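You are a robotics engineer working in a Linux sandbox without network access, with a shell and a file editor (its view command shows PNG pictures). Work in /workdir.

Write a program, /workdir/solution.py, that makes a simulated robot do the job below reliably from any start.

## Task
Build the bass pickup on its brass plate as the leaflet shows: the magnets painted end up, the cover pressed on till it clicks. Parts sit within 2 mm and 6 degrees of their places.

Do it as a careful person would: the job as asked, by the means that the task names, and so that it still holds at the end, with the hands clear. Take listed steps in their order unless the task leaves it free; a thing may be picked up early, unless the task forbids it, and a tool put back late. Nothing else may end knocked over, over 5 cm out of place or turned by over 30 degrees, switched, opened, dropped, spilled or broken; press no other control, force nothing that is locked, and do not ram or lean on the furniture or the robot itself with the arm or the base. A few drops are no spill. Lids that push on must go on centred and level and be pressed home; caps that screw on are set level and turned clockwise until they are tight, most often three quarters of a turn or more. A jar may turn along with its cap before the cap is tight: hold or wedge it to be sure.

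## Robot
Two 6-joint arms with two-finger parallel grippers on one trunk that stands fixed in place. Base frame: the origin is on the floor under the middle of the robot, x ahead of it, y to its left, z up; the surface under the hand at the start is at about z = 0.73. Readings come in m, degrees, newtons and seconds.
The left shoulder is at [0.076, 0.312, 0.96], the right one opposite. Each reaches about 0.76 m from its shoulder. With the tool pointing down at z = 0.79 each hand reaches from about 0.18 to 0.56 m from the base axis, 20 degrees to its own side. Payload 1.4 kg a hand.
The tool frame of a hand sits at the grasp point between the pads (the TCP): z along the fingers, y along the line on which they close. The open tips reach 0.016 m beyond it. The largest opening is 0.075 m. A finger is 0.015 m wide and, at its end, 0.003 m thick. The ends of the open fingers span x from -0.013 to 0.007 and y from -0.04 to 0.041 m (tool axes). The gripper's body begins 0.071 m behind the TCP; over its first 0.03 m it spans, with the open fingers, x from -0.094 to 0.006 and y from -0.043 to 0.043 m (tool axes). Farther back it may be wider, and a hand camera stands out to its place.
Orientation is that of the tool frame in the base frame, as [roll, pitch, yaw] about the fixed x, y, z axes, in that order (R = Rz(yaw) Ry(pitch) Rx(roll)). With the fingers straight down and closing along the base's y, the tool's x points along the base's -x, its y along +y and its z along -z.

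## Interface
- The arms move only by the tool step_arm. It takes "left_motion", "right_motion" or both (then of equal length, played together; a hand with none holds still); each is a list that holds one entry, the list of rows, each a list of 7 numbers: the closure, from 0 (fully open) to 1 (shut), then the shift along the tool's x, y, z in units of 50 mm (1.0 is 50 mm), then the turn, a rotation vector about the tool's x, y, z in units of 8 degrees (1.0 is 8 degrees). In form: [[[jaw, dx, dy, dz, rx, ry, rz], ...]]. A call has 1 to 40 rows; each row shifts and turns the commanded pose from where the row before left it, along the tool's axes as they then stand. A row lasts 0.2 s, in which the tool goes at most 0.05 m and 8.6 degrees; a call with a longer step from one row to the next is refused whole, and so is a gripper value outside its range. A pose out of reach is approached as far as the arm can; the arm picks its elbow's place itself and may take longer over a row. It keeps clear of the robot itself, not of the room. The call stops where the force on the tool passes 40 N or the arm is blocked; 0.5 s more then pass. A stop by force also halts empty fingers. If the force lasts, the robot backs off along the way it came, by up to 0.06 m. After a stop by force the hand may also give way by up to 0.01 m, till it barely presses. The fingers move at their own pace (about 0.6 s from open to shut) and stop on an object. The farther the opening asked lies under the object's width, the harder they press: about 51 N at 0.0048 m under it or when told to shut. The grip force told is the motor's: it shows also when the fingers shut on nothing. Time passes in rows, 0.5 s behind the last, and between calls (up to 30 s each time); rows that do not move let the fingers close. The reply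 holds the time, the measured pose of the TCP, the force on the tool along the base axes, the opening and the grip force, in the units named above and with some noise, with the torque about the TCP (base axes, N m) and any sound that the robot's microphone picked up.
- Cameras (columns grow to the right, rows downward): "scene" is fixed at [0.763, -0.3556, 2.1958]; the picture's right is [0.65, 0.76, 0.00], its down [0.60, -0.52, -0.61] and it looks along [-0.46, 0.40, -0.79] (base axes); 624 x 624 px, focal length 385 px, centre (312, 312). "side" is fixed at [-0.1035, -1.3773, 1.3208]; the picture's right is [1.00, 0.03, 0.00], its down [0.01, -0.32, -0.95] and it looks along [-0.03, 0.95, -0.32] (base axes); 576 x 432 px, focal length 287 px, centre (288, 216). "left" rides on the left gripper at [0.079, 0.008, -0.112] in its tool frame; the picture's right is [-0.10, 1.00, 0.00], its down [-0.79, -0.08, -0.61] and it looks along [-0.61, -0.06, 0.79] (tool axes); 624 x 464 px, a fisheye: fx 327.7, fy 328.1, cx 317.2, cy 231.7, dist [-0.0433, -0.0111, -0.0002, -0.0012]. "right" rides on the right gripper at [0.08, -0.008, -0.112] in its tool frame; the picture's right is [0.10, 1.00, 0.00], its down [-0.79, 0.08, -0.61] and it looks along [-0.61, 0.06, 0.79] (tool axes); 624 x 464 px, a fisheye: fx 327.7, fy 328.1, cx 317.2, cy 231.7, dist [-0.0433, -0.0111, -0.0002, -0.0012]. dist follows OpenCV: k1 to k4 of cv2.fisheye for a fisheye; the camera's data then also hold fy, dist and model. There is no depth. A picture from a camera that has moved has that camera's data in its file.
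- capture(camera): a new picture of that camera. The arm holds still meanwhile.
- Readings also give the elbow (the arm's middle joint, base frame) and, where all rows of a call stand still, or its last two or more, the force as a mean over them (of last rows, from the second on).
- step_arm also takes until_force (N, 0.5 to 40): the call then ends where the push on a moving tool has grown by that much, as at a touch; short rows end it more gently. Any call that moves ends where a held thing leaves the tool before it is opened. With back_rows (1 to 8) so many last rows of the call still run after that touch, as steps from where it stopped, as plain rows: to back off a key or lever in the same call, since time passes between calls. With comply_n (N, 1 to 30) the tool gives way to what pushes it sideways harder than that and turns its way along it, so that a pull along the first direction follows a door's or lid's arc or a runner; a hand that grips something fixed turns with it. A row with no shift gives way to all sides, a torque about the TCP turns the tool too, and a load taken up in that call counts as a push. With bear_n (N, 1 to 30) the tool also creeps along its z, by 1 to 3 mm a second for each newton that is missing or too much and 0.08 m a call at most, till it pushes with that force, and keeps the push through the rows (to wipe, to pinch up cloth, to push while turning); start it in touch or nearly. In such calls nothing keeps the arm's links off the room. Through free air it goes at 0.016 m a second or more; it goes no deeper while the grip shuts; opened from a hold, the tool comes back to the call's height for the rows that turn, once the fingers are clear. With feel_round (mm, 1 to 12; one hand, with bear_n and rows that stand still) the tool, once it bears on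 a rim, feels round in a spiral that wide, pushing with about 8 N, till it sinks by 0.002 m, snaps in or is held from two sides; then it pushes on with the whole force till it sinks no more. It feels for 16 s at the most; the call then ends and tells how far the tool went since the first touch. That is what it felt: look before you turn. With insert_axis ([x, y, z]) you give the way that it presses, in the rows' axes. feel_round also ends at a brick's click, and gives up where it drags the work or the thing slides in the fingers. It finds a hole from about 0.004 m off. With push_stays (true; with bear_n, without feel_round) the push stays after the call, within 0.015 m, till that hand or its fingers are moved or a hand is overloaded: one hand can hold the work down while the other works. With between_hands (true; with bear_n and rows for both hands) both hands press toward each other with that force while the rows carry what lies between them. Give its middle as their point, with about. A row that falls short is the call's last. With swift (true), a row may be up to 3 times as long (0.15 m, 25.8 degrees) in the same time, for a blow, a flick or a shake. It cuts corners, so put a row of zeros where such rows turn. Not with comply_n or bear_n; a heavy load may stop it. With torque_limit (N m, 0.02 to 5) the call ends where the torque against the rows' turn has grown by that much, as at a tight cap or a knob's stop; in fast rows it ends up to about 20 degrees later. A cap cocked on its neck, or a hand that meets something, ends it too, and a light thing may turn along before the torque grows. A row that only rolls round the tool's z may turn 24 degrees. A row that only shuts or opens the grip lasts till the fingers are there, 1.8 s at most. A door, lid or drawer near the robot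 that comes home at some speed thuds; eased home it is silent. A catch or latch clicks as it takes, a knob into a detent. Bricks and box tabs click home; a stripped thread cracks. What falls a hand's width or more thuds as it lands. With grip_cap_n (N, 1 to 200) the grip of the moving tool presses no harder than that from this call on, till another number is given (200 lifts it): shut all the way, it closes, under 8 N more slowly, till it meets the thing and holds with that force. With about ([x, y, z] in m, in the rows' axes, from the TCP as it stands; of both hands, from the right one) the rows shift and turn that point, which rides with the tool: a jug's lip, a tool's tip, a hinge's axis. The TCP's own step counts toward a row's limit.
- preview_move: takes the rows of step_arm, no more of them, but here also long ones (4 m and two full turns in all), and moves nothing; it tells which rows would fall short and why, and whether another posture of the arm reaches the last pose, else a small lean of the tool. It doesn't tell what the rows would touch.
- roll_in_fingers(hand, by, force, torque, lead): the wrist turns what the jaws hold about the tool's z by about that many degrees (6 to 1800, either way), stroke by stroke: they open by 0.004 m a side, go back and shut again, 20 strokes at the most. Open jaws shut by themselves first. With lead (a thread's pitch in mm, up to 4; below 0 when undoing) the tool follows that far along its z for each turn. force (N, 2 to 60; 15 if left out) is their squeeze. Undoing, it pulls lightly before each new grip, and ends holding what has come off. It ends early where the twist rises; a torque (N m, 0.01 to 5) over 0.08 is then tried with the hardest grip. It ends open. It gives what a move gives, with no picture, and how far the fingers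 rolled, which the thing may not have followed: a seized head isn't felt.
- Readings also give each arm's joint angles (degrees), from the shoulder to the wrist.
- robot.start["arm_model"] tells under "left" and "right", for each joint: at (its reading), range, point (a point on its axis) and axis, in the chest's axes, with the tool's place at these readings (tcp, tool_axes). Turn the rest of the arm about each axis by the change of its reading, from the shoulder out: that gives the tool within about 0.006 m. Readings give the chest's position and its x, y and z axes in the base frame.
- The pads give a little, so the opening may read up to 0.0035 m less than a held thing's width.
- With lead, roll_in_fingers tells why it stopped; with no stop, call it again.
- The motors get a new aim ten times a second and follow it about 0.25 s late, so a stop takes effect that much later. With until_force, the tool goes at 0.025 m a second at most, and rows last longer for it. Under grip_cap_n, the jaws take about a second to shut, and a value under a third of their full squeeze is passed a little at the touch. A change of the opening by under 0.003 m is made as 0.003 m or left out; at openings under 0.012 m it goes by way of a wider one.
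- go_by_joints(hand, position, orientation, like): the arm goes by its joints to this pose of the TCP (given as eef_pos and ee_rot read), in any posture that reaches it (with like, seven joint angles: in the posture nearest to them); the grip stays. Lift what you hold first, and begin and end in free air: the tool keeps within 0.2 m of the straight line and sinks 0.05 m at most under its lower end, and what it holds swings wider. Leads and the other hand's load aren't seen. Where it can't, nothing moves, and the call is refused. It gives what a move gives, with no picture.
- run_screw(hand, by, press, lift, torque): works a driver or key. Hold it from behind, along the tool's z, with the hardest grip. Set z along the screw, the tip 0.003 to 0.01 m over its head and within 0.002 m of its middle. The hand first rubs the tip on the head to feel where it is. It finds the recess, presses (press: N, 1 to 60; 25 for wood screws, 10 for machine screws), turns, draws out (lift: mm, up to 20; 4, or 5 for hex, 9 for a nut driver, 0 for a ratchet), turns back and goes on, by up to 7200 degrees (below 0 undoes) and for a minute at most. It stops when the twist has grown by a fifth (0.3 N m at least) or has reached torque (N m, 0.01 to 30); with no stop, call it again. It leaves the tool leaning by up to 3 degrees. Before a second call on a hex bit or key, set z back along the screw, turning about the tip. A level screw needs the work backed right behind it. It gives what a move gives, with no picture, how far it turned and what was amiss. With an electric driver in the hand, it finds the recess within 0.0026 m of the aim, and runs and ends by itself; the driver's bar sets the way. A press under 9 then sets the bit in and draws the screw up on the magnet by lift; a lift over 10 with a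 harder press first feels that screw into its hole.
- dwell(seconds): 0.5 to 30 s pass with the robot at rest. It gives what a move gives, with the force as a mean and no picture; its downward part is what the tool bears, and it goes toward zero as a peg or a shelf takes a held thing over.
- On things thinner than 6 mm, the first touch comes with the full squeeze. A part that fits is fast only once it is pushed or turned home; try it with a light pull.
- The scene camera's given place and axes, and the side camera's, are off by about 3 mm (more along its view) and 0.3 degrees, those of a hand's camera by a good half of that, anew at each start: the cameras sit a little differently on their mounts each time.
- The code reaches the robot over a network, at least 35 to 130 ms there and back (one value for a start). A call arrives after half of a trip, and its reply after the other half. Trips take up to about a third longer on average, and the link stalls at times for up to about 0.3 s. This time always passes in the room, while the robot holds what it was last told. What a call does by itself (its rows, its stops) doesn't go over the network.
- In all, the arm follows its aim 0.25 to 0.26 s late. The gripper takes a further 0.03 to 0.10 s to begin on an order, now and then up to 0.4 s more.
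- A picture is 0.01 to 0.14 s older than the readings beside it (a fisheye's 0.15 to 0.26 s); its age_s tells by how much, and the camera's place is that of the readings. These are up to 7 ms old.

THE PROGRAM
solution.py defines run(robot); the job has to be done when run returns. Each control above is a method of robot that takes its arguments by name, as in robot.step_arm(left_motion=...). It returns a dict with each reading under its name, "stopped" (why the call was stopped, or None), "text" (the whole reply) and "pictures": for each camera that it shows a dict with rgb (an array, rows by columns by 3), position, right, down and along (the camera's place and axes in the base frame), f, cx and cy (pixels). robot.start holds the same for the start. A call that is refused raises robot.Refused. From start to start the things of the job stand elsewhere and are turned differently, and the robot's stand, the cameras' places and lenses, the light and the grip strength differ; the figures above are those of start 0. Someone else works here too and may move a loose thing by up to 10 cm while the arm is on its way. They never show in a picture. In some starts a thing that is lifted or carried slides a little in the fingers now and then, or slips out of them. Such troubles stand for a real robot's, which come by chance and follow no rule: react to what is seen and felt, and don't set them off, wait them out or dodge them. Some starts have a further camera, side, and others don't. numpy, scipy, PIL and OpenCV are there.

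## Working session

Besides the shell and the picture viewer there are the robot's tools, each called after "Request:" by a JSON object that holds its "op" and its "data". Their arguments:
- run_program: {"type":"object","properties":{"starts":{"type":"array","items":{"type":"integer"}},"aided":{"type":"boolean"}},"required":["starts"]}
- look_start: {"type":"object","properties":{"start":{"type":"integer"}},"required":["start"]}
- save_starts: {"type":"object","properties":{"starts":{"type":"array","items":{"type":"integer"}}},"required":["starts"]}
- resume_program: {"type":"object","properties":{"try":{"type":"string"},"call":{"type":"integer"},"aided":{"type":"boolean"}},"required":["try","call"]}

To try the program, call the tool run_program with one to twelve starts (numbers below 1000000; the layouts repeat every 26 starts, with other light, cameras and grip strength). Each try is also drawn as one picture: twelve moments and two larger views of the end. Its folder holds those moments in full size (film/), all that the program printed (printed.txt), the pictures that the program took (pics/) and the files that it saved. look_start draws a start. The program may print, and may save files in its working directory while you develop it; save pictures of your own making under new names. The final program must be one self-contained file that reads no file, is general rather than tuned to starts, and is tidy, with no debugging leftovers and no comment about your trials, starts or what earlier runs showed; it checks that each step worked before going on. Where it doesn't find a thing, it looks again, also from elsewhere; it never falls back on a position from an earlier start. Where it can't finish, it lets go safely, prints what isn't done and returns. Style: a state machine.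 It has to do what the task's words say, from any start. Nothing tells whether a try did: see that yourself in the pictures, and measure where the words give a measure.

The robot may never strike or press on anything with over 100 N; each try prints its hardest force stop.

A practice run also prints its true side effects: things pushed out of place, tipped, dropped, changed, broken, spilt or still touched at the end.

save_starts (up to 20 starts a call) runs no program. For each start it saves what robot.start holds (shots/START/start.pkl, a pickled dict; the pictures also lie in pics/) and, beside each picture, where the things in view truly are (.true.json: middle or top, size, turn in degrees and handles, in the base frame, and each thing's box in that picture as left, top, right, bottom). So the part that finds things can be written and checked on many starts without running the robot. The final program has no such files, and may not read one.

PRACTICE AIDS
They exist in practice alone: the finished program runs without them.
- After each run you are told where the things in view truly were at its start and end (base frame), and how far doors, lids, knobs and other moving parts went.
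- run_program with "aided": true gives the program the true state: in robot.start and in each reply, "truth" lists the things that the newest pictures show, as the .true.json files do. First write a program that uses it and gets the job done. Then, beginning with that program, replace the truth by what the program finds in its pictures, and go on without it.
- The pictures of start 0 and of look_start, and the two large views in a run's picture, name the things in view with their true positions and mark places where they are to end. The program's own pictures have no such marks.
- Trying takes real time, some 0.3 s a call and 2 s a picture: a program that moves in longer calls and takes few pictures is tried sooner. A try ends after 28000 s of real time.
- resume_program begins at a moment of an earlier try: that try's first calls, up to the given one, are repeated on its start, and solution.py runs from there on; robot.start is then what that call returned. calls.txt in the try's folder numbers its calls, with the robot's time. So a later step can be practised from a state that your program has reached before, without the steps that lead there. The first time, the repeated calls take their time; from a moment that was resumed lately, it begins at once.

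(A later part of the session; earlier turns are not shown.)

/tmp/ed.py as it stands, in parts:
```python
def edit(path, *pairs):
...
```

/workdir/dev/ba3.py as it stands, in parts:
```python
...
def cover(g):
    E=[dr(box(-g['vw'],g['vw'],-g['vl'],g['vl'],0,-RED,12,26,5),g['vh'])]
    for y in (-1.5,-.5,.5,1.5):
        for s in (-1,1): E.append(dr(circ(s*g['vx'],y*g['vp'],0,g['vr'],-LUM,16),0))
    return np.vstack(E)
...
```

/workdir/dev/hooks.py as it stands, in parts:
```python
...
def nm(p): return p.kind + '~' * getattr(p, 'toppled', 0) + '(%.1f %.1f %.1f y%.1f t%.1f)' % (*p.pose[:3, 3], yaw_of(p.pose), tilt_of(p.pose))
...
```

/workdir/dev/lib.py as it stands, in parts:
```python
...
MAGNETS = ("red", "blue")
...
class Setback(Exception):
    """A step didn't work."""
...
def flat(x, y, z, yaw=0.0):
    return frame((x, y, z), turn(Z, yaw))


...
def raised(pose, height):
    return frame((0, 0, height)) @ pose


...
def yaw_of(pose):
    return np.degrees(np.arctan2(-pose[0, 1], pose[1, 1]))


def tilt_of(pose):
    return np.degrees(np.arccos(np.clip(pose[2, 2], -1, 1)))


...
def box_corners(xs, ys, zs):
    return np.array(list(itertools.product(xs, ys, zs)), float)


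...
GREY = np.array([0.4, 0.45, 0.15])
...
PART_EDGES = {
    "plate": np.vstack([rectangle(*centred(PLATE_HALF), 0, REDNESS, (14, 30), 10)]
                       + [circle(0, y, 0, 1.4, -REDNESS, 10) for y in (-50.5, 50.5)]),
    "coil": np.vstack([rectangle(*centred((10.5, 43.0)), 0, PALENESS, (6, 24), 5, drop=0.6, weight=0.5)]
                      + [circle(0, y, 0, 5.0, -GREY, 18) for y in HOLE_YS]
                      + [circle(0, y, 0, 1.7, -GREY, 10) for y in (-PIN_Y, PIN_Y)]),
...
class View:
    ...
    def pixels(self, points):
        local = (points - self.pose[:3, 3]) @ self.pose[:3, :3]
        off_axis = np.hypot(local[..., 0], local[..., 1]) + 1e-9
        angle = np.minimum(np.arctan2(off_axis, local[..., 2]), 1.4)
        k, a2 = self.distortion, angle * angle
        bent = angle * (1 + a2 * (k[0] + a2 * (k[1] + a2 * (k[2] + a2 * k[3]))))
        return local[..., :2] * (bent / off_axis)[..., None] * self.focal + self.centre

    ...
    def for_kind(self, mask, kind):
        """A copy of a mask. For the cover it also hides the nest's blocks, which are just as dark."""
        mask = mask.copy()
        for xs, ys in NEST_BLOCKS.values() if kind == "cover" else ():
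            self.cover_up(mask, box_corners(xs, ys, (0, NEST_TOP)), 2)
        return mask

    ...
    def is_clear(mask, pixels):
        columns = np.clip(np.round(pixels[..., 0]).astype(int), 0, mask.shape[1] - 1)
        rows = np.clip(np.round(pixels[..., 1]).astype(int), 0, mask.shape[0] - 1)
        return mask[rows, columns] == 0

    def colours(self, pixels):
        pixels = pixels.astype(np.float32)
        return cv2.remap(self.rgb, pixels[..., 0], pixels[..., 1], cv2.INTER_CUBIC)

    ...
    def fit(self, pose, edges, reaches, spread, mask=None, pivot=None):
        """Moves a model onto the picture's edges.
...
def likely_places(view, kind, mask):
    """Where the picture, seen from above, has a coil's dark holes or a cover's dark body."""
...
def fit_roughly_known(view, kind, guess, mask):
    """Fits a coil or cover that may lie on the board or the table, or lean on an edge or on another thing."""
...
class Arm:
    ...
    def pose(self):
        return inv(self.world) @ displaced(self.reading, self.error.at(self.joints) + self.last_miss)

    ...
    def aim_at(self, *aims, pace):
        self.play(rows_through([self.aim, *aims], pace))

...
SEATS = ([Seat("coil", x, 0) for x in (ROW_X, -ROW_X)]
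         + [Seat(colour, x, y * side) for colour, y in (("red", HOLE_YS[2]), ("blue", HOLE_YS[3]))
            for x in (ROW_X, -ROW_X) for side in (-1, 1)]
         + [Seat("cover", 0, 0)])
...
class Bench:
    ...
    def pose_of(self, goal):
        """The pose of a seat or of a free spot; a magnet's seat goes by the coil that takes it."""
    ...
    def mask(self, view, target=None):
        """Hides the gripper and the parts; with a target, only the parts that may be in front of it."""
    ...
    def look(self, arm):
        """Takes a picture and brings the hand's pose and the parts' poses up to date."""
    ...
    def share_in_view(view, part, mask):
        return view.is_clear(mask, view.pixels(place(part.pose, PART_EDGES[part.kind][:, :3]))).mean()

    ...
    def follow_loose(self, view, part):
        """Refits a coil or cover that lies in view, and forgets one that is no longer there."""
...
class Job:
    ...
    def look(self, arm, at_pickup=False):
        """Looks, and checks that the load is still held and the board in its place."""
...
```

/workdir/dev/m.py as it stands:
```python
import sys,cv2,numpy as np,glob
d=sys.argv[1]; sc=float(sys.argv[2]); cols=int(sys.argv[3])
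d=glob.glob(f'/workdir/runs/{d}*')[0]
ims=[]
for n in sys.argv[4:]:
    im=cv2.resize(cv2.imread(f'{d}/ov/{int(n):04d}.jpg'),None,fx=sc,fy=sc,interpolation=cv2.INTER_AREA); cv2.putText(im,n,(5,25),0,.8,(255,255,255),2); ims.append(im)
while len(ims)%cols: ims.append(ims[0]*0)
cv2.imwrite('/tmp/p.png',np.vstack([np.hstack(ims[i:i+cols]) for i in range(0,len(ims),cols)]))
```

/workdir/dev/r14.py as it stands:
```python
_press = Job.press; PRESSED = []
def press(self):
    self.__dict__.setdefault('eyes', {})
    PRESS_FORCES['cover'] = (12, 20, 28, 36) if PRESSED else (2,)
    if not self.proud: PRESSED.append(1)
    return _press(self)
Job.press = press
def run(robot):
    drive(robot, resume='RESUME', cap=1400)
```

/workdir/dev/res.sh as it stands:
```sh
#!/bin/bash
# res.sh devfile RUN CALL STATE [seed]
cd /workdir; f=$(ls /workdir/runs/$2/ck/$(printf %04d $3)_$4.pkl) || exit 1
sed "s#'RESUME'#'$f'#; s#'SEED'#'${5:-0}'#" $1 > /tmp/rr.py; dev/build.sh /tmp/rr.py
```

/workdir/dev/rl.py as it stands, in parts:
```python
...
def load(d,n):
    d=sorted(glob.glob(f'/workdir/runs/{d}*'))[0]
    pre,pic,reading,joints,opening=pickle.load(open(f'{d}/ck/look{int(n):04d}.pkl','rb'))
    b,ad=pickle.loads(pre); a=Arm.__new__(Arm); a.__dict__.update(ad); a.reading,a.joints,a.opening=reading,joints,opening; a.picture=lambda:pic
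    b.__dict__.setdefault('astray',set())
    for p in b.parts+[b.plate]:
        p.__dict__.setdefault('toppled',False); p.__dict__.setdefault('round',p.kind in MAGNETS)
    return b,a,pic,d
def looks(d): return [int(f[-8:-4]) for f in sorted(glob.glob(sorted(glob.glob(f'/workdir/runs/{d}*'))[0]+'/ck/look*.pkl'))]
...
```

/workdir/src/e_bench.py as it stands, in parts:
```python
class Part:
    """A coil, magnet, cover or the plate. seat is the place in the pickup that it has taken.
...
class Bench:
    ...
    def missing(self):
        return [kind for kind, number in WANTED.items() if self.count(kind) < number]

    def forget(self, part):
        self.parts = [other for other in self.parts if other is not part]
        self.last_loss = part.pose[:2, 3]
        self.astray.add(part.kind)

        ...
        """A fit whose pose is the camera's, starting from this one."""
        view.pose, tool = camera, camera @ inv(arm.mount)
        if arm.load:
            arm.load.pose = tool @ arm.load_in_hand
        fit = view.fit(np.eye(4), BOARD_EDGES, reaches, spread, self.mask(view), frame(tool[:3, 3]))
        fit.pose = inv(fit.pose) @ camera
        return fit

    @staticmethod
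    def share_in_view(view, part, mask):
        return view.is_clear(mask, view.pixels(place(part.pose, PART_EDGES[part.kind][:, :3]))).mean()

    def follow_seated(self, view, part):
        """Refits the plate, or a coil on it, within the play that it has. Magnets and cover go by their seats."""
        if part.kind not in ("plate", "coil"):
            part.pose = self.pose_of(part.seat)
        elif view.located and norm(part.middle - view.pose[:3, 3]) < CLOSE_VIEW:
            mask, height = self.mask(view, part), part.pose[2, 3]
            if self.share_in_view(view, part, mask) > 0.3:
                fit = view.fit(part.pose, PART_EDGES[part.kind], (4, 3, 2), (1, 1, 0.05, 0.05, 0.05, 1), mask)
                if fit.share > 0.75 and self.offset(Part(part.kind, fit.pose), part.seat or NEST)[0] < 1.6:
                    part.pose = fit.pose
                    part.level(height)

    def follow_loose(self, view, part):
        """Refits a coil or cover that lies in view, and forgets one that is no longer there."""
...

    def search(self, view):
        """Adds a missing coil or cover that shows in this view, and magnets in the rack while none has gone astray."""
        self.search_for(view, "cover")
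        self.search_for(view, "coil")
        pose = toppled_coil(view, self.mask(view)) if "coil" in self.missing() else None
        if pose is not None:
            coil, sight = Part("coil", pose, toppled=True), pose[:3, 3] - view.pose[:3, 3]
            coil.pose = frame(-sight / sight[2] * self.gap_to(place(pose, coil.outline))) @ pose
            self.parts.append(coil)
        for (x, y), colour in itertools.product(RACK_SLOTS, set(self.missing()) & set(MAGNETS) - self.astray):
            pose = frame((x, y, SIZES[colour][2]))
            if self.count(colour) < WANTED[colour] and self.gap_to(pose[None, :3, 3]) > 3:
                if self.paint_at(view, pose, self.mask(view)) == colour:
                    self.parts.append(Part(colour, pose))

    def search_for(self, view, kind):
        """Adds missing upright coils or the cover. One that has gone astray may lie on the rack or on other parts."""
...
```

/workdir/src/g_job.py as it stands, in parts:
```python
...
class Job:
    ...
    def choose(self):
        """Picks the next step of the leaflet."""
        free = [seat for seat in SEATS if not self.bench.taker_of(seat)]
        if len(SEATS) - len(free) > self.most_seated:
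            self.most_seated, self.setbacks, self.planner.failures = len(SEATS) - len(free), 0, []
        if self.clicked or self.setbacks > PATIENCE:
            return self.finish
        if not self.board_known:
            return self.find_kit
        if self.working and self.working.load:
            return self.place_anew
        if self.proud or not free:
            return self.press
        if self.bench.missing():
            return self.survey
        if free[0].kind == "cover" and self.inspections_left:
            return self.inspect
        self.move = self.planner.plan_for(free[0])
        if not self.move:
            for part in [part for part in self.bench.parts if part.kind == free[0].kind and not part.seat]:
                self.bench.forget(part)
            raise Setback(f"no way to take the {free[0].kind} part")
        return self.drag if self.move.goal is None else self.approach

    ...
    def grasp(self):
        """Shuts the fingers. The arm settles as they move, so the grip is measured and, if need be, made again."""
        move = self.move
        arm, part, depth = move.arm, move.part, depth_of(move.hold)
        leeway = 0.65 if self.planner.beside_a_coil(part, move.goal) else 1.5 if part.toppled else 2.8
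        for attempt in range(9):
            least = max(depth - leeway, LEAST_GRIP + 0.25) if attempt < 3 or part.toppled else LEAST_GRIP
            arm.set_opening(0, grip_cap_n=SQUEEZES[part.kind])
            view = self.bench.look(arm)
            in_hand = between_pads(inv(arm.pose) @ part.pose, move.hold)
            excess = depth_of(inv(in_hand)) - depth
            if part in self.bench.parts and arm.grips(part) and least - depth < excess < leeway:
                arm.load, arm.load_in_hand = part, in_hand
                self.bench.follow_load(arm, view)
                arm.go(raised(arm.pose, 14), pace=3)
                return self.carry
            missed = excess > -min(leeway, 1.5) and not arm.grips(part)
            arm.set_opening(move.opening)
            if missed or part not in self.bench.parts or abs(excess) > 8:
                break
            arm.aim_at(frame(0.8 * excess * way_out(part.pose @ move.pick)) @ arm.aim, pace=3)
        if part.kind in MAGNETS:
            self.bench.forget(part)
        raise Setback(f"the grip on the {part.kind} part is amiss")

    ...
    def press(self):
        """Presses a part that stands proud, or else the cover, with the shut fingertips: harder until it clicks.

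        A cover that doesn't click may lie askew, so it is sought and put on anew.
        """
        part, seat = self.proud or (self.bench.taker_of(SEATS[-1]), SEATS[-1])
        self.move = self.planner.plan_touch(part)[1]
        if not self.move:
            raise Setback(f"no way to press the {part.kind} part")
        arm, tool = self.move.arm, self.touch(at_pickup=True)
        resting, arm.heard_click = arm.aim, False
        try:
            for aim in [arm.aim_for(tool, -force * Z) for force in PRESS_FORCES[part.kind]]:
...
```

```bash
cd /workdir && head -70 runs/029_start74/log.txt | cut -c1-230
```

```text
STATE 456 t0 press 
 look 462 l ok corr [ 0.14 -0.28  0.36  0.   -0.01  0.14] op 0.0 board:259/271,260/271  
 look 465 l ok corr [-0.64 -0.87 -0.3   0.02  0.13 -0.16] op 0.0 board:250/264,250/264  
  MISS [ 0.56 -2.92  1.12 -0.16 -0.08 -0.24] lead [-0.47 -4.2  -2.81]
STATE 468 t711 recover !! 1 the cover hasn't clicked
STATE 468 t711 choose 
  parts plate(-0.6 0.6 2.6 y-0.2 t0.0) coil(-11.8 0.8 16.6 y0.4 t0.0)* coil(10.7 0.1 16.6 y0.2 t0.0)* leaflet 173.20000000000002 magnets 8
STATE 468 t711 survey 
 look 472 l ok corr [ 0.21 -0.   -0.11 -0.01 -0.11  0.03] op 74.9 board:285/289,285/289 plate:52/79 coil:0/80,0/63  
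 look 476 l ok corr [-0.08  0.32  0.21 -0.04  0.03  0.  ] op 74.9 board:283/289,284/289 plate:51/78 coil:0/80,0/62  
 look 480 l ok corr [ 0.44  0.73 -0.56 -0.09 -0.21  0.15] op 74.9 board:269/290,269/290 coil:15/54  
 look 484 l ok corr [ 0.42 -1.21  1.1   0.11  0.12 -0.01] op 74.9 board:198/220,..83..,196/220  
 look 488 l ok corr [-0.06  1.95 -1.1   0.03 -0.17  0.05] op 74.9 board:225/228,223/228  
 look 492 l ok corr [ 2.32  1.64  1.93 -0.31 -0.14  0.09] op 74.9 board:218/273,..83..,251/308  
 look 497 r ok corr [-1.8   1.16  0.33 -0.01 -0.05  0.05] op 74.8 board:170/182,170/182  
 look 501 r ok corr [-1.6  -0.52 -2.38 -0.09 -0.5  -0.14] op 74.8 board:232/280,..7..,231/272  
 look 506 l ok corr [-0.72 -0.3   1.35 -0.07 -0.22  0.06] op 74.9 board:315/341,314/340  
 look 511 r ok corr [ 0.84  0.2   2.1   0.07  0.03 -0.2 ] op 74.8 board:318/330,318/334  
 look 516 l ok corr [-0.44 -0.06  0.52 -0.18  0.04  0.  ] op 74.9 board:158/166,158/166  
 look 521 r ok corr [-0.46 -0.91  0.54 -0.06 -0.2  -0.02] op 74.8 board:146/148,146/148  
STATE 521 t849 recover !! 4 not found: cover
STATE 521 t849 choose 
  parts plate(-0.6 0.6 2.6 y-0.2 t0.0) coil(-11.8 0.8 16.6 y0.4 t0.0)* coil(10.7 0.1 16.6 y0.2 t0.0)* leaflet 173.20000000000002 magnets 8
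STATE 521 t849 survey 
 look 526 l ok corr [ 0.12 -0.51 -0.    0.08 -0.12 -0.06] op 74.9 board:313/328,315/328 plate:37/54 coil:9/44,1/51  
 look 530 l ok corr [-0.24 -0.43 -0.18  0.04 -0.01  0.02] op 74.9 board:308/324,310/324 plate:36/54 coil:11/49,0/51  
 look 534 l ok corr [-0.12 -0.89  0.3  -0.06  0.02 -0.03] op 74.9 board:393/402,392/403  
 look 538 l ok corr [ 0.04 -0.68  0.68 -0.03 -0.12 -0.11] op 74.9 board:337/368,..83..,333/368  
 look 542 l ok corr [-0.02 -1.44 -0.11  0.03  0.   -0.06] op 74.9 board:354/372,354/374  
 look 546 l ok corr [-0.32 -0.9   0.26  0.05 -0.06  0.01] op 74.9 board:299/326,..83..,299/326  
 look 551 r ok corr [ 3.34 -2.92  0.65  0.12  0.03 -0.09] op 74.8 board:136/282,..4..,273/273  
 look 555 r ok corr [-0.65 -1.31 -0.03 -0.08 -0.04 -0.02] op 74.8 board:262/271,262/271  
 look 560 l ok corr [ 0.    0.2  -0.37  0.05 -0.09  0.09] op 74.9 board:307/355,..83..,306/354  
 look 565 r ok corr [-0.09 -1.61  0.6  -0.06 -0.1   0.07] op 74.8 board:340/376,..83..,343/376  
 look 570 l ok corr [ 0.2   0.26  0.76 -0.13  0.04  0.04] op 74.9 board:275/300,..83..,278/303  
 look 575 r ok corr [ 0.39  0.14  0.23  0.1  -0.1  -0.05] op 74.8 board:164/164,164/164  
STATE 575 t963 recover !! 7 not found: cover
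STATE 575 t963 choose 
  parts plate(-0.6 0.6 2.6 y-0.2 t0.0) coil(-11.8 0.8 16.6 y0.4 t0.0)* coil(10.7 0.1 16.6 y0.2 t0.0)* leaflet 173.20000000000002 magnets 8
STATE 575 t963 survey 
 look 579 r ok corr [ 1.31 -1.3   0.24 -0.01  0.12  0.03] op 74.8 board:318/336,324/336 plate:34/54 coil:7/48,1/52  
 look 583 r ok corr [ 0.15 -0.33 -0.26 -0.02  0.04 -0.12] op 74.8 board:317/336,318/336 plate:36/53 coil:8/49,1/50  
 look 587 r ok corr [ 0.62 -1.82 -0.29 -0.11  0.21  0.08] op 74.8 board:356/367,359/365  
 look 592 l ok corr [-0.44 -1.25  1.31  0.03  0.08 -0.07] op 74.9 board:257/268,258/269 plate:31/55 coil:0/49  
 look 597 r ok corr [-1.15  0.9   0.26  0.1  -0.06  0.1 ] op 74.8 board:357/375,354/376  
 look 602 l ok corr [ 0.14 -0.77  0.9  -0.01 -0.05  0.17] op 74.9 board:350/353,351/353  
 look 607 r ok corr [ 1.3  -2.12  0.81 -0.04  0.02 -0.15] op 74.8 board:263/263,267/284  
 look 611 r ok corr [ 1.25 -0.71 -1.07  0.15  0.13 -0.06] op 74.8 board:256/268,250/260  
 look 616 l ok corr [-0.4  -0.51  0.5  -0.11 -0.13  0.08] op 74.9 board:293/305,292/306  
 look 621 r ok corr [ 0.1   0.39  0.66  0.09 -0.15  0.04] op 74.8 board:249/257,254/258  
 look 626 l ok corr [ 0.09  0.03  0.5  -0.04 -0.05  0.19] op 74.9 board:229/242,233/254  
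 look 631 r ok corr [-0.46  0.   -0.23 -0.02 -0.17 -0.11] op 74.8 board:176/177,176/178  
STATE 631 t1084 finish !! 10 not found: cover
  parts plate(-0.6 0.6 2.6 y-0.2 t0.0) coil(-11.8 0.8 16.6 y0.4 t0.0)* coil(10.7 0.1 16.6 y0.2 t0.0)* leaflet 173.20000000000002 magnets 8
STATE 632 t1091 report 
```

View /workdir/runs/029_start74/film.png

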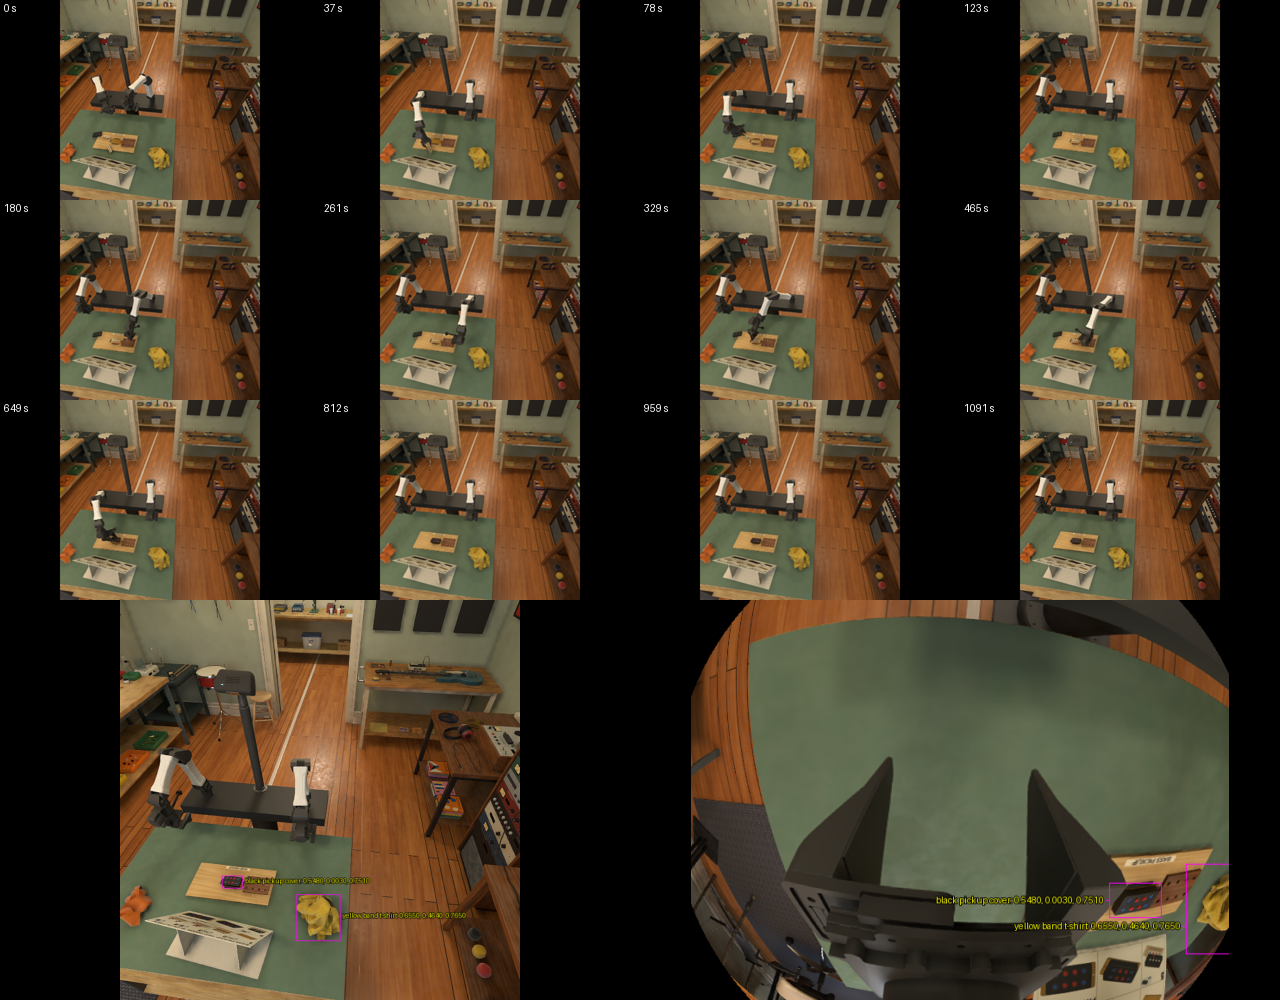

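```bash
cd /workdir && cat dev/t26.py; cat dev/rl.py; python3 dev/m.py 029_start74 0.5 2 472 476 526 579
```

```text
"""search guesses and fits: KIND RUN:n ..."""
import sys; sys.path.insert(0,'/workdir/dev')
from rl import *
ims=[]; kind=sys.argv[1]
for arg in sys.argv[2:]:
    run,n=arg.split(':'); b,a,pic,d=load(run,n); v=b.look(a)
    im=cv2.resize(pic['rgb'][...,::-1],None,fx=3,fy=3,interpolation=cv2.INTER_CUBIC); best=None
    for m,name in ((b.mask(v),'masked'),(v.blind,'all')):
      for g in likely_places(v,kind,m):
        f=fit_roughly_known(v,kind,g,m)
        print(arg,v.located,name,'guess',np.round(g[:2,3]),round(yaw_of(g)),'fit',np.round(f.pose[:3,3]),'t%.0f share %.2f met %d'%(tilt_of(f.pose),f.share,f.met),'eye',np.round(place(inv(f.pose),v.pose[:3,3]))) if f.share>.5 else 0
        if (best is None or f.met>best.met) and all(p.gap_to(f.pose[None,:3,3])[0]>3 for p in b.parts if p.kind==kind): best=f
    if best is None: continue
    px=v.pixels(place(best.pose,PART_EDGES[kind][:,:3]))*3+1
    for q in px: cv2.circle(im,tuple(int(x) for x in np.round(q)),1,(0,255,0),-1)
    c=np.clip(px.mean(0).astype(int),240,(1872-240,1392-240)); im=im[c[1]-240:c[1]+240,c[0]-240:c[0]+240][::-1,::-1].copy(); cv2.putText(im,n,(5,22),0,.7,(255,255,255),2); ims.append(im)
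while len(ims)%3: ims.append(ims[0]*0)
cv2.imwrite('/tmp/p.png',np.vstack([np.hstack(ims[i:i+3]) for i in range(0,len(ims),3)]))
"""replay looks offline"""
import sys,pickle,glob,time,os; sys.path.insert(0,'/workdir/dev')
import lib
from lib import *
np.set_printoptions(precision=2,suppress=True,linewidth=200)
_h=open('/workdir/dev/hooks.py').read()
exec(_h[_h.index('def nm('):_h.index('_picture = Arm')]); exec(_h[_h.index('def overlay'):_h.index('_look = Bench')])
def load(d,n):
    d=sorted(glob.glob(f'/workdir/runs/{d}*'))[0]
    pre,pic,reading,joints,opening=pickle.load(open(f'{d}/ck/look{int(n):04d}.pkl','rb'))
    b,ad=pickle.loads(pre); a=Arm.__new__(Arm); a.__dict__.update(ad); a.reading,a.joints,a.opening=reading,joints,opening; a.picture=lambda:pic
    b.__dict__.setdefault('astray',set())
    for p in b.parts+[b.plate]:
        p.__dict__.setdefault('toppled',False); p.__dict__.setdefault('round',p.kind in MAGNETS)
    return b,a,pic,d
def looks(d): return [int(f[-8:-4]) for f in sorted(glob.glob(sorted(glob.glob(f'/workdir/runs/{d}*'))[0]+'/ck/look*.pkl'))]
if __name__=='__main__':
    for n in sys.argv[2:] or looks(sys.argv[1]):
        b,a,pic,d=load(sys.argv[1],n); before=a.pose; n0=list(b.parts); t=time.time()
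        v=b.look(a); last={}
        for k,f in v.fits: last.setdefault(k,[]).append('%d/%d'%(f.met,f.shown))
        print(n,a.side[0],v.located,difference(a.pose,before),' '.join(k+':'+','.join(x if len(x)<4 else x[:1]+['..%d..'%len(x)]+x[-1:]) for k,x in last.items() if k!='?'),['GONE '+nm(p) for p in n0 if p not in b.parts] or '',nm(a.load) if a.load else '','%.1fs'%(time.time()-t))
        overlay(b,v,pic['rgb'],f'{d}/ov/{int(n):04d}.jpg')
```

View /tmp/p.png

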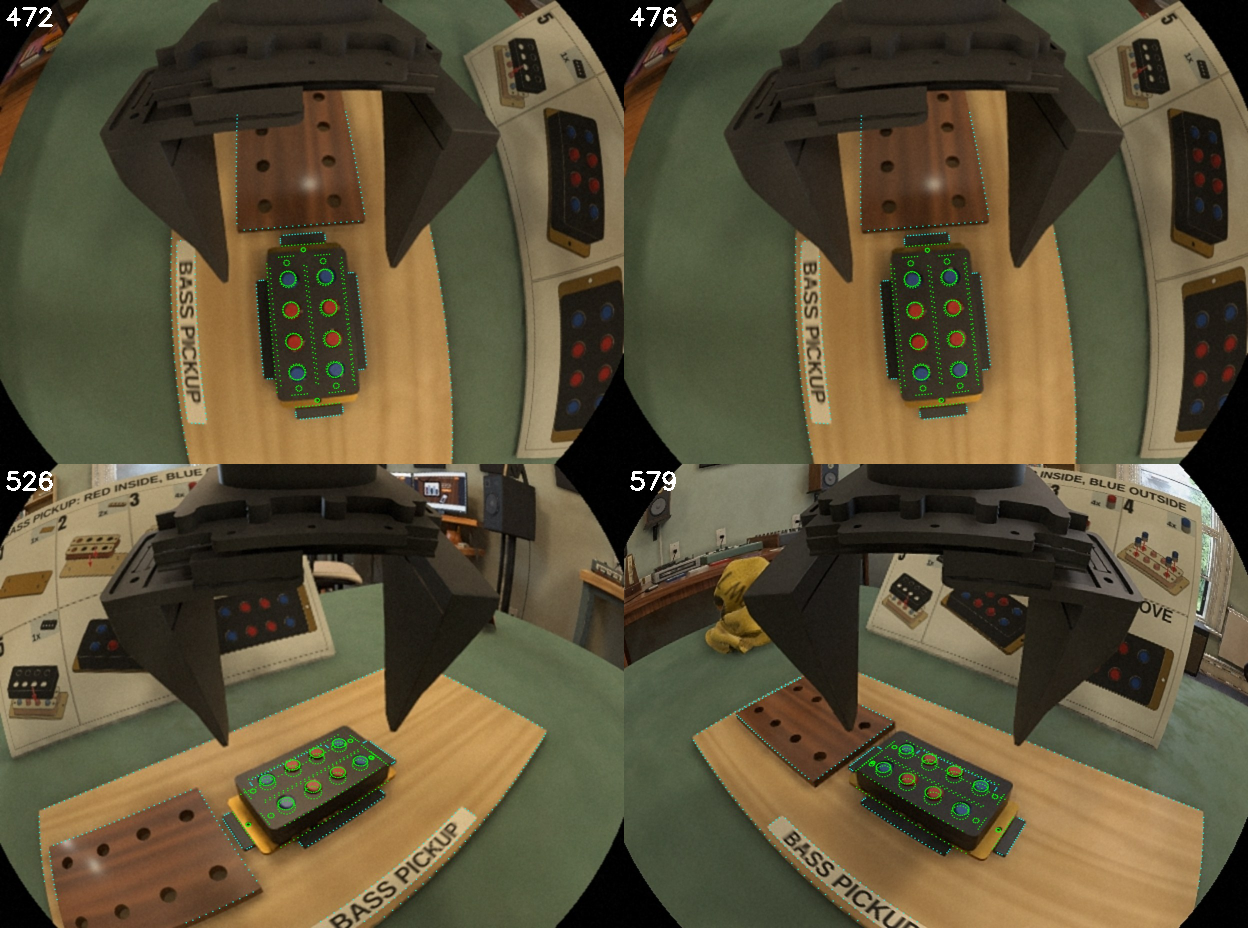

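```bash
cd /workdir && cat > dev/t29.py <<'EOF'
import sys; sys.path.insert(0,'/workdir/dev')
from rl import *
for arg in sys.argv[1:]:
    run,n=arg.split(':'); b,a,pic,d=load(run,n); v=b.look(a)
    m=v.for_kind(v.blind,'cover')
    for g in likely_places(v,'cover',m)+[flat(0,0,10,0)]:
        f=fit_roughly_known(v,'cover',g,m)
        print(arg,'guess',np.round(g[:2,3]),round(yaw_of(g)),'fit',np.round(f.pose[:3,3],1),'t%.0f share %.2f met %d'%(tilt_of(f.pose),f.share,f.met)) if f.share>.4 else 0
    f=v.fit(b.pose_of(SEATS[-1]),PART_EDGES['cover'],(4,3,2),np.array((3,3,2,3,3,3)),m)
    print(arg,'   seat fit',np.round(f.pose[:3,3],1),'t%.0f share %.2f met %d'%(tilt_of(f.pose),f.share,f.met))
EOF
python3 dev/t29.py 029_start74:472 029_start74:526 029_start74:579 029_start74:592
```

```text
029_start74:472 guess [0. 2.] 0 fit [ 0.2  1.4 22.2] t7 share 0.56 met 88
029_start74:472 guess [0. 0.] 0 fit [ 0.3  1.5 22.2] t7 share 0.54 met 86
029_start74:472    seat fit [-0.6  0.5 20. ] t2 share 0.49 met 77
029_start74:526 guess [0. 0.] 0 fit [ 0.7  0.1 19.3] t0 share 0.69 met 109
029_start74:526    seat fit [ 0.3  0.3 19.8] t0 share 0.70 met 110
029_start74:579 guess [-4. 84.] -90 fit [-3.2 83.6 25.4] t10 share 0.47 met 70
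029_start74:579 guess [ -6. 156.] -90 fit [  1.7 153.4  16. ] t0 share 0.43 met 67
029_start74:579 guess [0. 0.] 0 fit [-0.6 -0.  21.6] t2 share 0.69 met 107
029_start74:579    seat fit [-0.2  0.3 20.5] t0 share 0.66 met 103
029_start74:592 guess [-14.   2.] 0 fit [-11.6   4.8  26.2] t14 share 0.44 met 62
029_start74:592 guess [-6. 92.] -90 fit [-5.6 92.1 22.9] t15 share 0.40 met 82
029_start74:592 guess [0. 0.] 0 fit [ 0.7  0.  19.4] t0 share 0.66 met 101
029_start74:592    seat fit [ 0.2  0.1 19.8] t0 share 0.70 met 106
```

```bash
cd /workdir && cat > dev/t30.py <<'EOF'
"""seated cover as a loose part: the look after its release"""
import sys,re; sys.path.insert(0,'/workdir/dev')
from rl import *
def after_release(d):
    L=open(d+'/log.txt').read().split('\n'); out=[]
    for i,l in enumerate(L):
        if l.startswith('STATE') and ' press' in l and 'cover(' in L[i-1] and 'magnets 8' in L[i-1]:
            out.append(int(l.split()[1]))
    return out
for d in sorted(glob.glob('/workdir/runs/025_*')+glob.glob('/workdir/runs/027_*')):
    for n in after_release(d)[:1]:
        try: b,a,pic,_=load(os.path.basename(d),n)
        except FileNotFoundError: continue
        v=b.look(a); c=[p for p in b.parts if p.kind=='cover'][0]; c.seat=None; c.pose=raised(c.pose,1.2)
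        m=b.mask(v,c); iv=b.share_in_view(v,c,m); f=v.fit(c.pose,PART_EDGES['cover'],(4,3,2),np.array((3,3,2,3,3,3)),m)
        b.follow_loose(v,c)
        pts=box_corners((-20,0,20),(-38,-19,0,19,38),[20]); px=v.pixels(pts); ok=v.is_clear(v.blind,px); g=(v.colours(px[None])[0]@GREY)[ok]
        ref=v.pixels(box_corners((-45,45),np.arange(-60,61,10),[0])); w=np.median((v.colours(ref[None])[0]@GREY)[v.is_clear(v.blind,ref)])
        print(os.path.basename(d),n,'in view %.2f share %.2f met %d'%(iv,f.share,f.met),nm(c),'kept' if c in b.parts else 'GONE', np.round(np.sort(g/w),2)[-4:],ok.sum())
EOF
python3 dev/t30.py; grep -h "heard" runs/02[578]*/log.txt | grep -o "heard: [a-z ,]*" | sort | uniq -c
```

```text
025_start55 365 in view 0.44 share 0.58 met 49 cover(0.2 0.3 19.8 y0.0 t0.0) kept [0.38 0.39 0.43 0.44] 15
025_start56 381 in view 0.35 share 0.81 met 62 cover(-0.1 0.6 19.7 y0.8 t0.4) kept [0.38 0.4  0.42 0.48] 15
025_start57 387 in view 0.50 share 0.58 met 59 cover(-0.0 0.3 19.8 y0.3 t0.0) kept [0.39 0.42 0.45 0.48] 15
025_start60 368 in view 0.41 share 0.71 met 62 cover(0.1 0.2 19.8 y-0.2 t0.0) kept [0.39 0.39 0.43 0.44] 15
025_start62 379 in view 0.46 share 0.52 met 50 cover(0.1 0.3 19.8 y-0.1 t0.0) kept [0.37 0.39 0.43 0.44] 15
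025_start63 367 in view 0.48 share 0.53 met 55 cover(-0.0 -0.4 19.8 y-0.2 t0.0) kept [0.39 0.41 0.44 0.44] 15
025_start64 382 in view 0.38 share 0.75 met 79 cover(-0.6 -0.5 19.8 y-0.0 t0.0) kept [0.38 0.39 0.4  0.43] 15
025_start65 374 in view 0.32 share 0.58 met 48 cover(-0.4 -0.2 19.8 y-0.0 t0.0) kept [0.38 0.44 0.53 0.54] 15
025_start67 360 in view 0.40 share 0.71 met 70 cover(-0.3 0.5 19.8 y0.0 t0.0) kept [0.37 0.4  0.42 0.44] 15
025_start69 427 in view 0.40 share 0.68 met 66 cover(-0.2 0.4 19.8 y-0.2 t0.0) kept [0.39 0.42 0.43 0.46] 15
025_start70 392 in view 0.34 share 0.78 met 61 cover(0.5 0.3 19.8 y-0.2 t0.0) kept [0.28 0.29 0.31 0.34] 15
025_start71 397 in view 0.40 share 0.75 met 65 cover(-0.1 0.3 19.8 y-0.1 t0.0) kept [0.37 0.38 0.4  0.42] 15
027_start52 584 in view 0.37 share 0.43 met 43 cover(-0.2 -0.4 19.8 y-0.2 t0.0) kept [0.34 0.34 0.34 0.4 ] 15
027_start73 433 in view 0.30 share 0.67 met 43 cover(-0.3 -0.5 19.8 y0.1 t0.0) kept [0.36 0.4  0.44 0.46] 15
027_start74 456 in view 0.38 share 0.61 met 57 cover(-0.6 0.6 19.8 y-0.2 t0.0) kept [0.37 0.42 0.45 0.46] 15
027_start75 484 in view 0.49 share 0.63 met 69 cover(-0.3 -0.0 19.8 y-0.1 t0.0) kept [0.38 0.4  0.42 0.46] 15
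027_start76 424 in view 0.33 share 0.81 met 59 cover(-0.2 0.1 19.5 y1.0 t0.4) kept [0.36 0.37 0.37 0.38] 15
027_start77 482 in view 0.39 share 0.75 met 67 cover(0.1 0.3 19.8 y-0.0 t0.0) kept [0.41 0.41 0.44 0.47] 15
     18 heard: snap
```

```bash
cd /workdir && python3 - <<'EOF'
import sys; sys.path.insert(0,'/workdir/dev')
from ed import edit
edit('src/e_bench.py',
('''        self.search_for(view, "cover")
        self.search_for(view, "coil")
''','''        self.search_for(view, "cover")
        if "cover" in self.astray & set(self.missing()) and self.is_covered(view):
            self.parts.append(Part("cover", raised(self.pose_of(SEATS[-1]), 2)))
        self.search_for(view, "coil")
'''),
('''    def search(self, view):
''','''    @staticmethod
    def is_covered(view):
        """Whether the pickup shows dark between its magnets, as against the board beside it."""
        top, board = box_corners((-20, 0, 20), range(-38, 39, 19), [20]), box_corners((-45, 45), range(-60, 61, 10), [0])
        top, board = (view.colours(pixels[None])[0, view.is_clear(view.blind, pixels)] @ GREY
                      for pixels in (view.pixels(top), view.pixels(board)))
        return min(len(top), len(board)) > 12 and np.percentile(top, 90) < 0.7 * np.median(board)

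    def search(self, view):
'''))
edit('src/g_job.py',
('''        A cover that doesn't click may lie askew, so it is sought and put on anew.
''','''        A cover that doesn't click may lie askew, so it is taken off and put on anew.
'''),
('''                self.bench.forget(part)
        arm.aim_at(resting''','''                part.seat, part.pose = None, raised(part.pose, 2)
        arm.aim_at(resting'''))
EOF
dev/build.sh; cat > dev/t31.py <<'EOF'
import sys; sys.path.insert(0,'/workdir/dev')
from rl import *
for run,ns in (('029_start74',looks('029_start74')),('027_start74',looks('027_start74')[-45::2]),('025_start55',looks('025_start55')[::5])):
    out=[]
    for n in ns:
        b,a,pic,d=load(run,n); v=b.look(a); out.append('%d:%s'%(n,'Y' if b.is_covered(v) else '-'))
    print(run,' '.join(out))
EOF
python3 dev/t31.py; grep -E "STATE.*approach" runs/027_start74/log.txt | tail -4 | cut -c1-100;  grep -E "STATE.*approach" runs/025_start55/log.txt | tail -1 | cut -c1-100
```

```text
029_start74 462:Y 465:- 472:Y 476:Y 480:- 484:- 488:- 492:Y 497:- 501:- 506:Y 511:Y 516:- 521:- 526:Y 530:Y 534:- 538:- 542:- 546:- 551:Y 555:- 560:Y 565:Y 570:Y 575:- 579:Y 583:Y 587:- 592:Y 597:- 602:Y 607:- 611:Y 616:Y 621:Y 626:- 631:-
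027_start74 305:- 311:- 318:- 324:- 332:- 341:- 347:- 354:- 362:- 370:- 376:- 384:- 393:- 399:- 406:- 412:Y 419:Y 427:Y 434:Y 441:Y 449:Y 456:Y 465:-
025_start55 17:- 33:- 49:- 68:- 85:- 101:- 119:- 135:- 153:- 170:- 187:- 205:- 222:- 241:- 257:- 275:- 291:- 309:- 326:- 344:- 361:Y
STATE 301 t432 approach left blue(24.0 147.0 17.5 y-0.0 t0.0) pitch -24 open 24 spin -20 way [ 0.17 
STATE 336 t486 approach right cover(-50.7 -225.2 11.8 y12.8 t7.8) pitch -24 open 63 spin -180 way [0
STATE 362 t529 approach left cover(-53.4 -72.1 15.8 y55.5 t1.0) pitch 42 open 63 spin 0 way [0.5 0.5
STATE 388 t575 approach right cover(-40.2 -9.4 25.4 y12.3 t28.8) pitch -24 open 63 spin 0 way [0.5 0
STATE 334 t494 approach right cover(-83.6 -168.5 15.3 y-62.1 t0.3) pitch -24 open 63 spin -180 way [
```

```bash
cd /workdir && python3 - <<'EOF'
import sys; sys.path.insert(0,'/workdir/dev')
from ed import edit
edit('src/g_job.py',
('''        if part.kind in MAGNETS:
            self.bench.forget(part)
        raise Setback(f"the grip''','''        if part.kind != "coil":
            self.bench.forget(part)
        raise Setback(f"the grip'''))
EOF
dev/res.sh dev/r14.py 027_start74 456 press
```

```text
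(no output)
```

Request:
{"op": "resume_program", "data": {"try": "027_start74", "call": 456, "aided": true}}

```text
start 74: the program ran to its end; ended at 794 s after 57 calls; force stops 0; side effects: none; picture: runs/030_start74/film.png
truly, at the start (base frame, m): wound coil middle [0.638, -0.033, 0.746], turned 45.0 degrees; wound coil middle [0.517, -0.114, 0.746], turned 86.0 degrees; red pole magnet middle [0.526, 0.115, 0.749], turned -90.0 degrees; blue pole magnet middle [0.526, 0.179, 0.748], turned -90.0 degrees; red pole magnet middle [0.526, 0.147, 0.749], turned -90.0 degrees; black pickup cover middle [0.498, -0.223, 0.745], turned -77.0 degrees; brass pickup plate middle [0.55, 0.0, 0.743], turned -90.0 degrees; pickup kit board middle [0.55, 0.0, 0.738], turned -90.0 degrees
truly, at the end (base frame, m): wound coil middle [0.558, 0.002, 0.749], turned 90.0 degrees; wound coil middle [0.536, 0.002, 0.749], turned 90.0 degrees; blue pole magnet middle [0.536, 0.031, 0.751], turned -111.0 degrees; red pole magnet middle [0.536, 0.012, 0.752], turned -111.0 degrees; red pole magnet middle [0.558, -0.007, 0.752], turned -84.0 degrees; blue pole magnet middle [0.558, 0.031, 0.751], turned -100.0 degrees; blue pole magnet middle [0.536, -0.026, 0.751], turned -86.0 degrees; red pole magnet middle [0.536, -0.007, 0.752], turned -93.0 degrees; red pole magnet middle [0.559, 0.012, 0.752], turned -90.0 degrees; blue pole magnet middle [0.558, -0.026, 0.751], turned -90.0 degrees; black pickup cover middle [0.547, 0.002, 0.75], turned 90.0 degrees; yellow band t-shirt middle [0.655, 0.464, 0.765], its own corners (two of the hem, then the upper outer ends) [[0.65, 0.383, 0.732], [0.632, 0.459, 0.731], [0.753, 0.48, 0.731], [0.582,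 0.403, 0.733]], the middle of its top edge [0.708, 0.556, 0.732], 17% lying open
The pickup is built, and its cover has clicked.
```

```bash
cd /workdir && cat runs/030_start74/log.txt | cut -c1-200 | head -70
```

```text
STATE 456 t0 press 
 look 462 l ok corr [-0.12 -1.01  0.36 -0.06 -0.05 -0.03] op 0.0 board:259/271,258/271  
 look 465 l ok corr [ 0.12 -0.08  0.25  0.02 -0.04  0.02] op 0.0 board:248/263,248/263  
  MISS [ 2.17 -2.71  2.83  0.14 -0.38 -0.04] lead [-1.1  -3.85 -3.93]
STATE 468 t711 recover !! 1 the cover hasn't clicked
STATE 468 t711 choose 
  parts plate(-0.6 0.6 2.6 y-0.2 t0.0) coil(-11.8 0.8 16.6 y0.4 t0.0)* coil(10.7 0.1 16.6 y0.2 t0.0)* cover(-0.6 0.6 20.6 y-0.2 t0.0) leaflet 173.20000000000002 magnets 8
STATE 468 t711 approach left cover(-0.6 0.6 20.6 y-0.2 t0.0) pitch -24 open 63 spin 0 way [ 0.5 -0.5  0. ] 
 look 472 l ok corr [ 0.19 -0.02 -0.24 -0.09  0.02 -0.01] op 62.9 board:250/250,250/250 plate:31/31 cover:59/101  
 look 475 l ok corr [-0.28  0.23  0.2   0.01 -0.09 -0.03] op 62.9 board:237/238,239/240 cover:54/93  
  MISS [ 0.84  0.14  3.79 -0.18 -0.34  0.09] lead [ 0.11 -4.4  -2.63]
STATE 475 t724 surround 
 look 478 l ok corr [ 0.13  0.17 -0.27  0.06 -0.03  0.08] op 62.9 board:217/218,217/218 cover:55/97  
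  MISS [ 0.05  0.08 -0.03 -0.01  0.08  0.14] lead [ 0.19 -4.33 -2.98]
STATE 478 t729 grasp 
 look 481 l ok corr [ 0.18 -0.05  0.18 -0.03  0.01 -0.02] op 48.9 board:203/203,203/203 cover:61/81  
  TRUTH moved black pickup cover [548.   3. 751.] [547.   3. 753.]
  DEPTH 9.3 of 8.5
STATE 482 t733 carry 
 look 485 l ok corr [ 0.43  0.09  0.61 -0.04  0.    0.01] op 48.9 board:146/146,146/146 cover:144/173,141/173 load cover(-1.9 1.4 53.4 y0.0 t1.4) [ 1.16 -0.11  9.72] 
 look 488 l ok corr [-0.15 -0.35  0.32  0.09  0.02  0.05] op 48.9 board:158/158,158/158 cover:127/173,126/173 load cover(-1.9 4.1 47.7 y0.1 t0.8) [ 1.24 -0.18  9.63] 
STATE 488 t738 slip_in 
 look 491 l ok corr [-0.55  0.92 -1.06 -0.   -0.04  0.02] op 48.9 board:162/163,162/163 cover:133/173,132/173 load cover(-1.4 3.9 43.4 y0.2 t5.9) [ 1.21 -0.17  9.71] 
  MISS [ 2.11  0.47  5.49 -0.5  -0.61  0.09] lead [-0.64 -4.3  -2.43]
 look 495 l ok corr [ 0.56  0.05  0.63 -0.1  -0.02  0.02] op 48.9 board:196/201,196/201 cover:90/173,91/172 load cover(-0.8 0.4 20.2 y0.1 t0.4) [ 1.21 -0.17  9.71] 
  OFF cover [1.22 1.91] [-1.06  0.14  1.58] t0.4
STATE 495 t750 release 
 look 499 l ok corr [-0.16 -0.1  -0.6   0.12  0.05 -0.02] op 54.7 board:218/218,218/218  
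STATE 499 t754 choose 
  parts plate(0.3 0.3 2.6 y0.3 t0.0) coil(-11.8 0.8 16.6 y0.4 t0.0)* coil(10.7 0.1 16.6 y0.2 t0.0)* cover(0.3 0.3 18.6 y0.3 t0.0)* leaflet 173.20000000000002 magnets 8
STATE 499 t754 press 
 look 505 r ok corr [ 0.22 -0.35 -0.15 -0.06  0.09  0.13] op 0.0 board:277/310,..83..,275/307  
 look 508 r ok corr [-0.4   0.97  0.15 -0.09  0.02  0.16] op 0.0 board:267/306,264/306  
  MISS [ 1.38  3.51  4.62  0.35 -0.35  0.35] lead [-1.25 -1.24 -5.53]
  FORCE 510 [ 0.  -0.4 12.7] [-49.29 -32.16 -64.89  -7.17  11.05   0.07]
   TEXT 511 None ['heard: snap']
  FORCE 511 [-1.2  0.3 19.5] [-82.59 -53.61 -93.84 -11.32  17.8    0.17]
STATE 512 t790 choose 
  parts plate(0.3 0.3 2.6 y0.3 t0.0) coil(-11.8 0.8 16.6 y0.4 t0.0)* coil(10.7 0.1 16.6 y0.2 t0.0)* cover(0.3 0.3 18.6 y0.3 t0.0)* leaflet 173.20000000000002 magnets 8
STATE 512 t790 finish !! 1 the cover hasn't clicked
  parts plate(0.3 0.3 2.6 y0.3 t0.0) coil(-11.8 0.8 16.6 y0.4 t0.0)* coil(10.7 0.1 16.6 y0.2 t0.0)* cover(0.3 0.3 18.6 y0.3 t0.0)* leaflet 173.20000000000002 magnets 8
STATE 513 t794 report 
```

```bash
cd /workdir && for d in runs/025_* runs/027_* runs/028_*; do echo -n "$(basename $d): "; awk '/STATE.*approach/{if(s!="")print_s=print_s" | "p":"s; s=""; p=$5" "$9; for(i=1;i<=NF;i++) if($i=="pitch") p=substr($5,1,1) $(i+1)} /DEPTH .* of 3.5/{s=s" "$2} END{if(s!="")print_s=print_s" | "p":"s; print print_s}' $d/log.txt; done; grep -n -A45 "STATE.*grasp" runs/028_start98/log.txt | sed -n '1,200p' | grep -B1 -A1 "DEPTH.*3.5" | cut -c1-200 | head -40
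```

```text
025_start55:  | r0: 2.9
025_start56:  | l10: 4.4 4.0
025_start57:  | l-24: 4.8 4.7 4.9 3.9
025_start60:  | r20: 3.5
025_start62:  | r10: 3.0
025_start63:  | l-16: 2.1 4.1
025_start64:  | l-24: 7.0 5.4 1.5 3.1
025_start65:  | r0: 3.9
025_start67:  | l28: 3.1
025_start69:  | r28: 3.6
025_start70:  | r28: 4.2 4.0
025_start71:  | r20: 4.8 4.1
027_start52:  | r28: 1.7 3.1 | r28: 3.6
027_start59:  | l0: 3.6
027_start72: 
027_start73:  | r0: 5.0 5.1 4.5 3.6
027_start74:  | r-24: 3.7
027_start75:  | r28: 4.7 4.0
027_start76:  | r28: 3.5
027_start77:  | r20: 6.4 4.7 1.6 4.2 4.1
028_start101:  | r28: 2.0 3.4
028_start59:  | l0: 5.1 7.1 5.1 1.3 4.4 2.8
028_start72:  | r-8: 4.4 4.6 2.2 3.9
028_start82:  | l10: 3.0
028_start85:  | l0: 3.9
028_start88:  | r20: 7.5 6.0 3.6
028_start89:  | l-16: 1.4 2.0 4.4 4.8 4.9 4.4 3.5
028_start98:  | r28: 4.6 4.3 4.4 4.2 8.4 1.9 2.0 3.8 | r28: 4.1
37- look 57 r ok corr [ 0.22 -0.56  0.17 -0.02  0.08  0.03] op 20.5 board:179/190,181/191 plate:41/41 coil:120/126,63/75  
38-  DEPTH 4.6 of 3.5
39- look 62 r ok corr [-0.47  0.65  0.11 -0.02 -0.04  0.02] op 20.5 board:179/192,181/191 plate:41/41 coil:120/127,63/75  
40-  DEPTH 4.3 of 3.5
41- look 67 r ok corr [ 0.38 -0.28 -0.17  0.05  0.04 -0.01] op 20.5 board:176/191,180/192 plate:41/41 coil:119/127,63/75  
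42-  DEPTH 4.4 of 3.5
43- look 72 r ok corr [ 0.44 -0.39  0.19 -0.01 -0.07 -0.04] op 20.5 board:176/191,181/191 plate:41/41 coil:121/127,63/77  
44-  DEPTH 4.2 of 3.5
45- look 77 r ok corr [ 0.29 -0.22 -0.5   0.05 -0.02 -0.02] op 21.3 board:176/189,179/189 plate:41/41 coil:25/128,..24..,62/75  
46-  DEPTH 8.4 of 3.5
47- look 82 r ok corr [-0.38  0.13  0.58 -0.04  0.12  0.01] op 0.0 board:192/210,190/208 plate:41/41 coil:9/95,..24..,64/77  
48-  DEPTH 1.9 of 3.5
49- look 87 r ok corr [-0.31  0.09  0.18  0.05 -0.07  0.04] op 0.0 board:189/208,190/208 plate:41/41 coil:4/95,..24..,64/77  
50-  DEPTH 2.0 of 3.5
51- look 92 r ok corr [ 0.02  0.03 -0.11 -0.   -0.03  0.06] op 0.0 board:191/208,191/208 plate:41/41 coil:3/93,..24..,64/77  
52-  DEPTH 3.8 of 3.5
53-STATE 93 t120 recover !! 1 the grip on the coil part is amiss
--
68- look 111 r ok corr [ 0.16 -0.26 -0.26 -0.15 -0.06 -0.11] op 20.5 board:163/181,168/181 coil:120/127  
69-  DEPTH 4.1 of 3.5
70-STATE 112 t144 carry 
```

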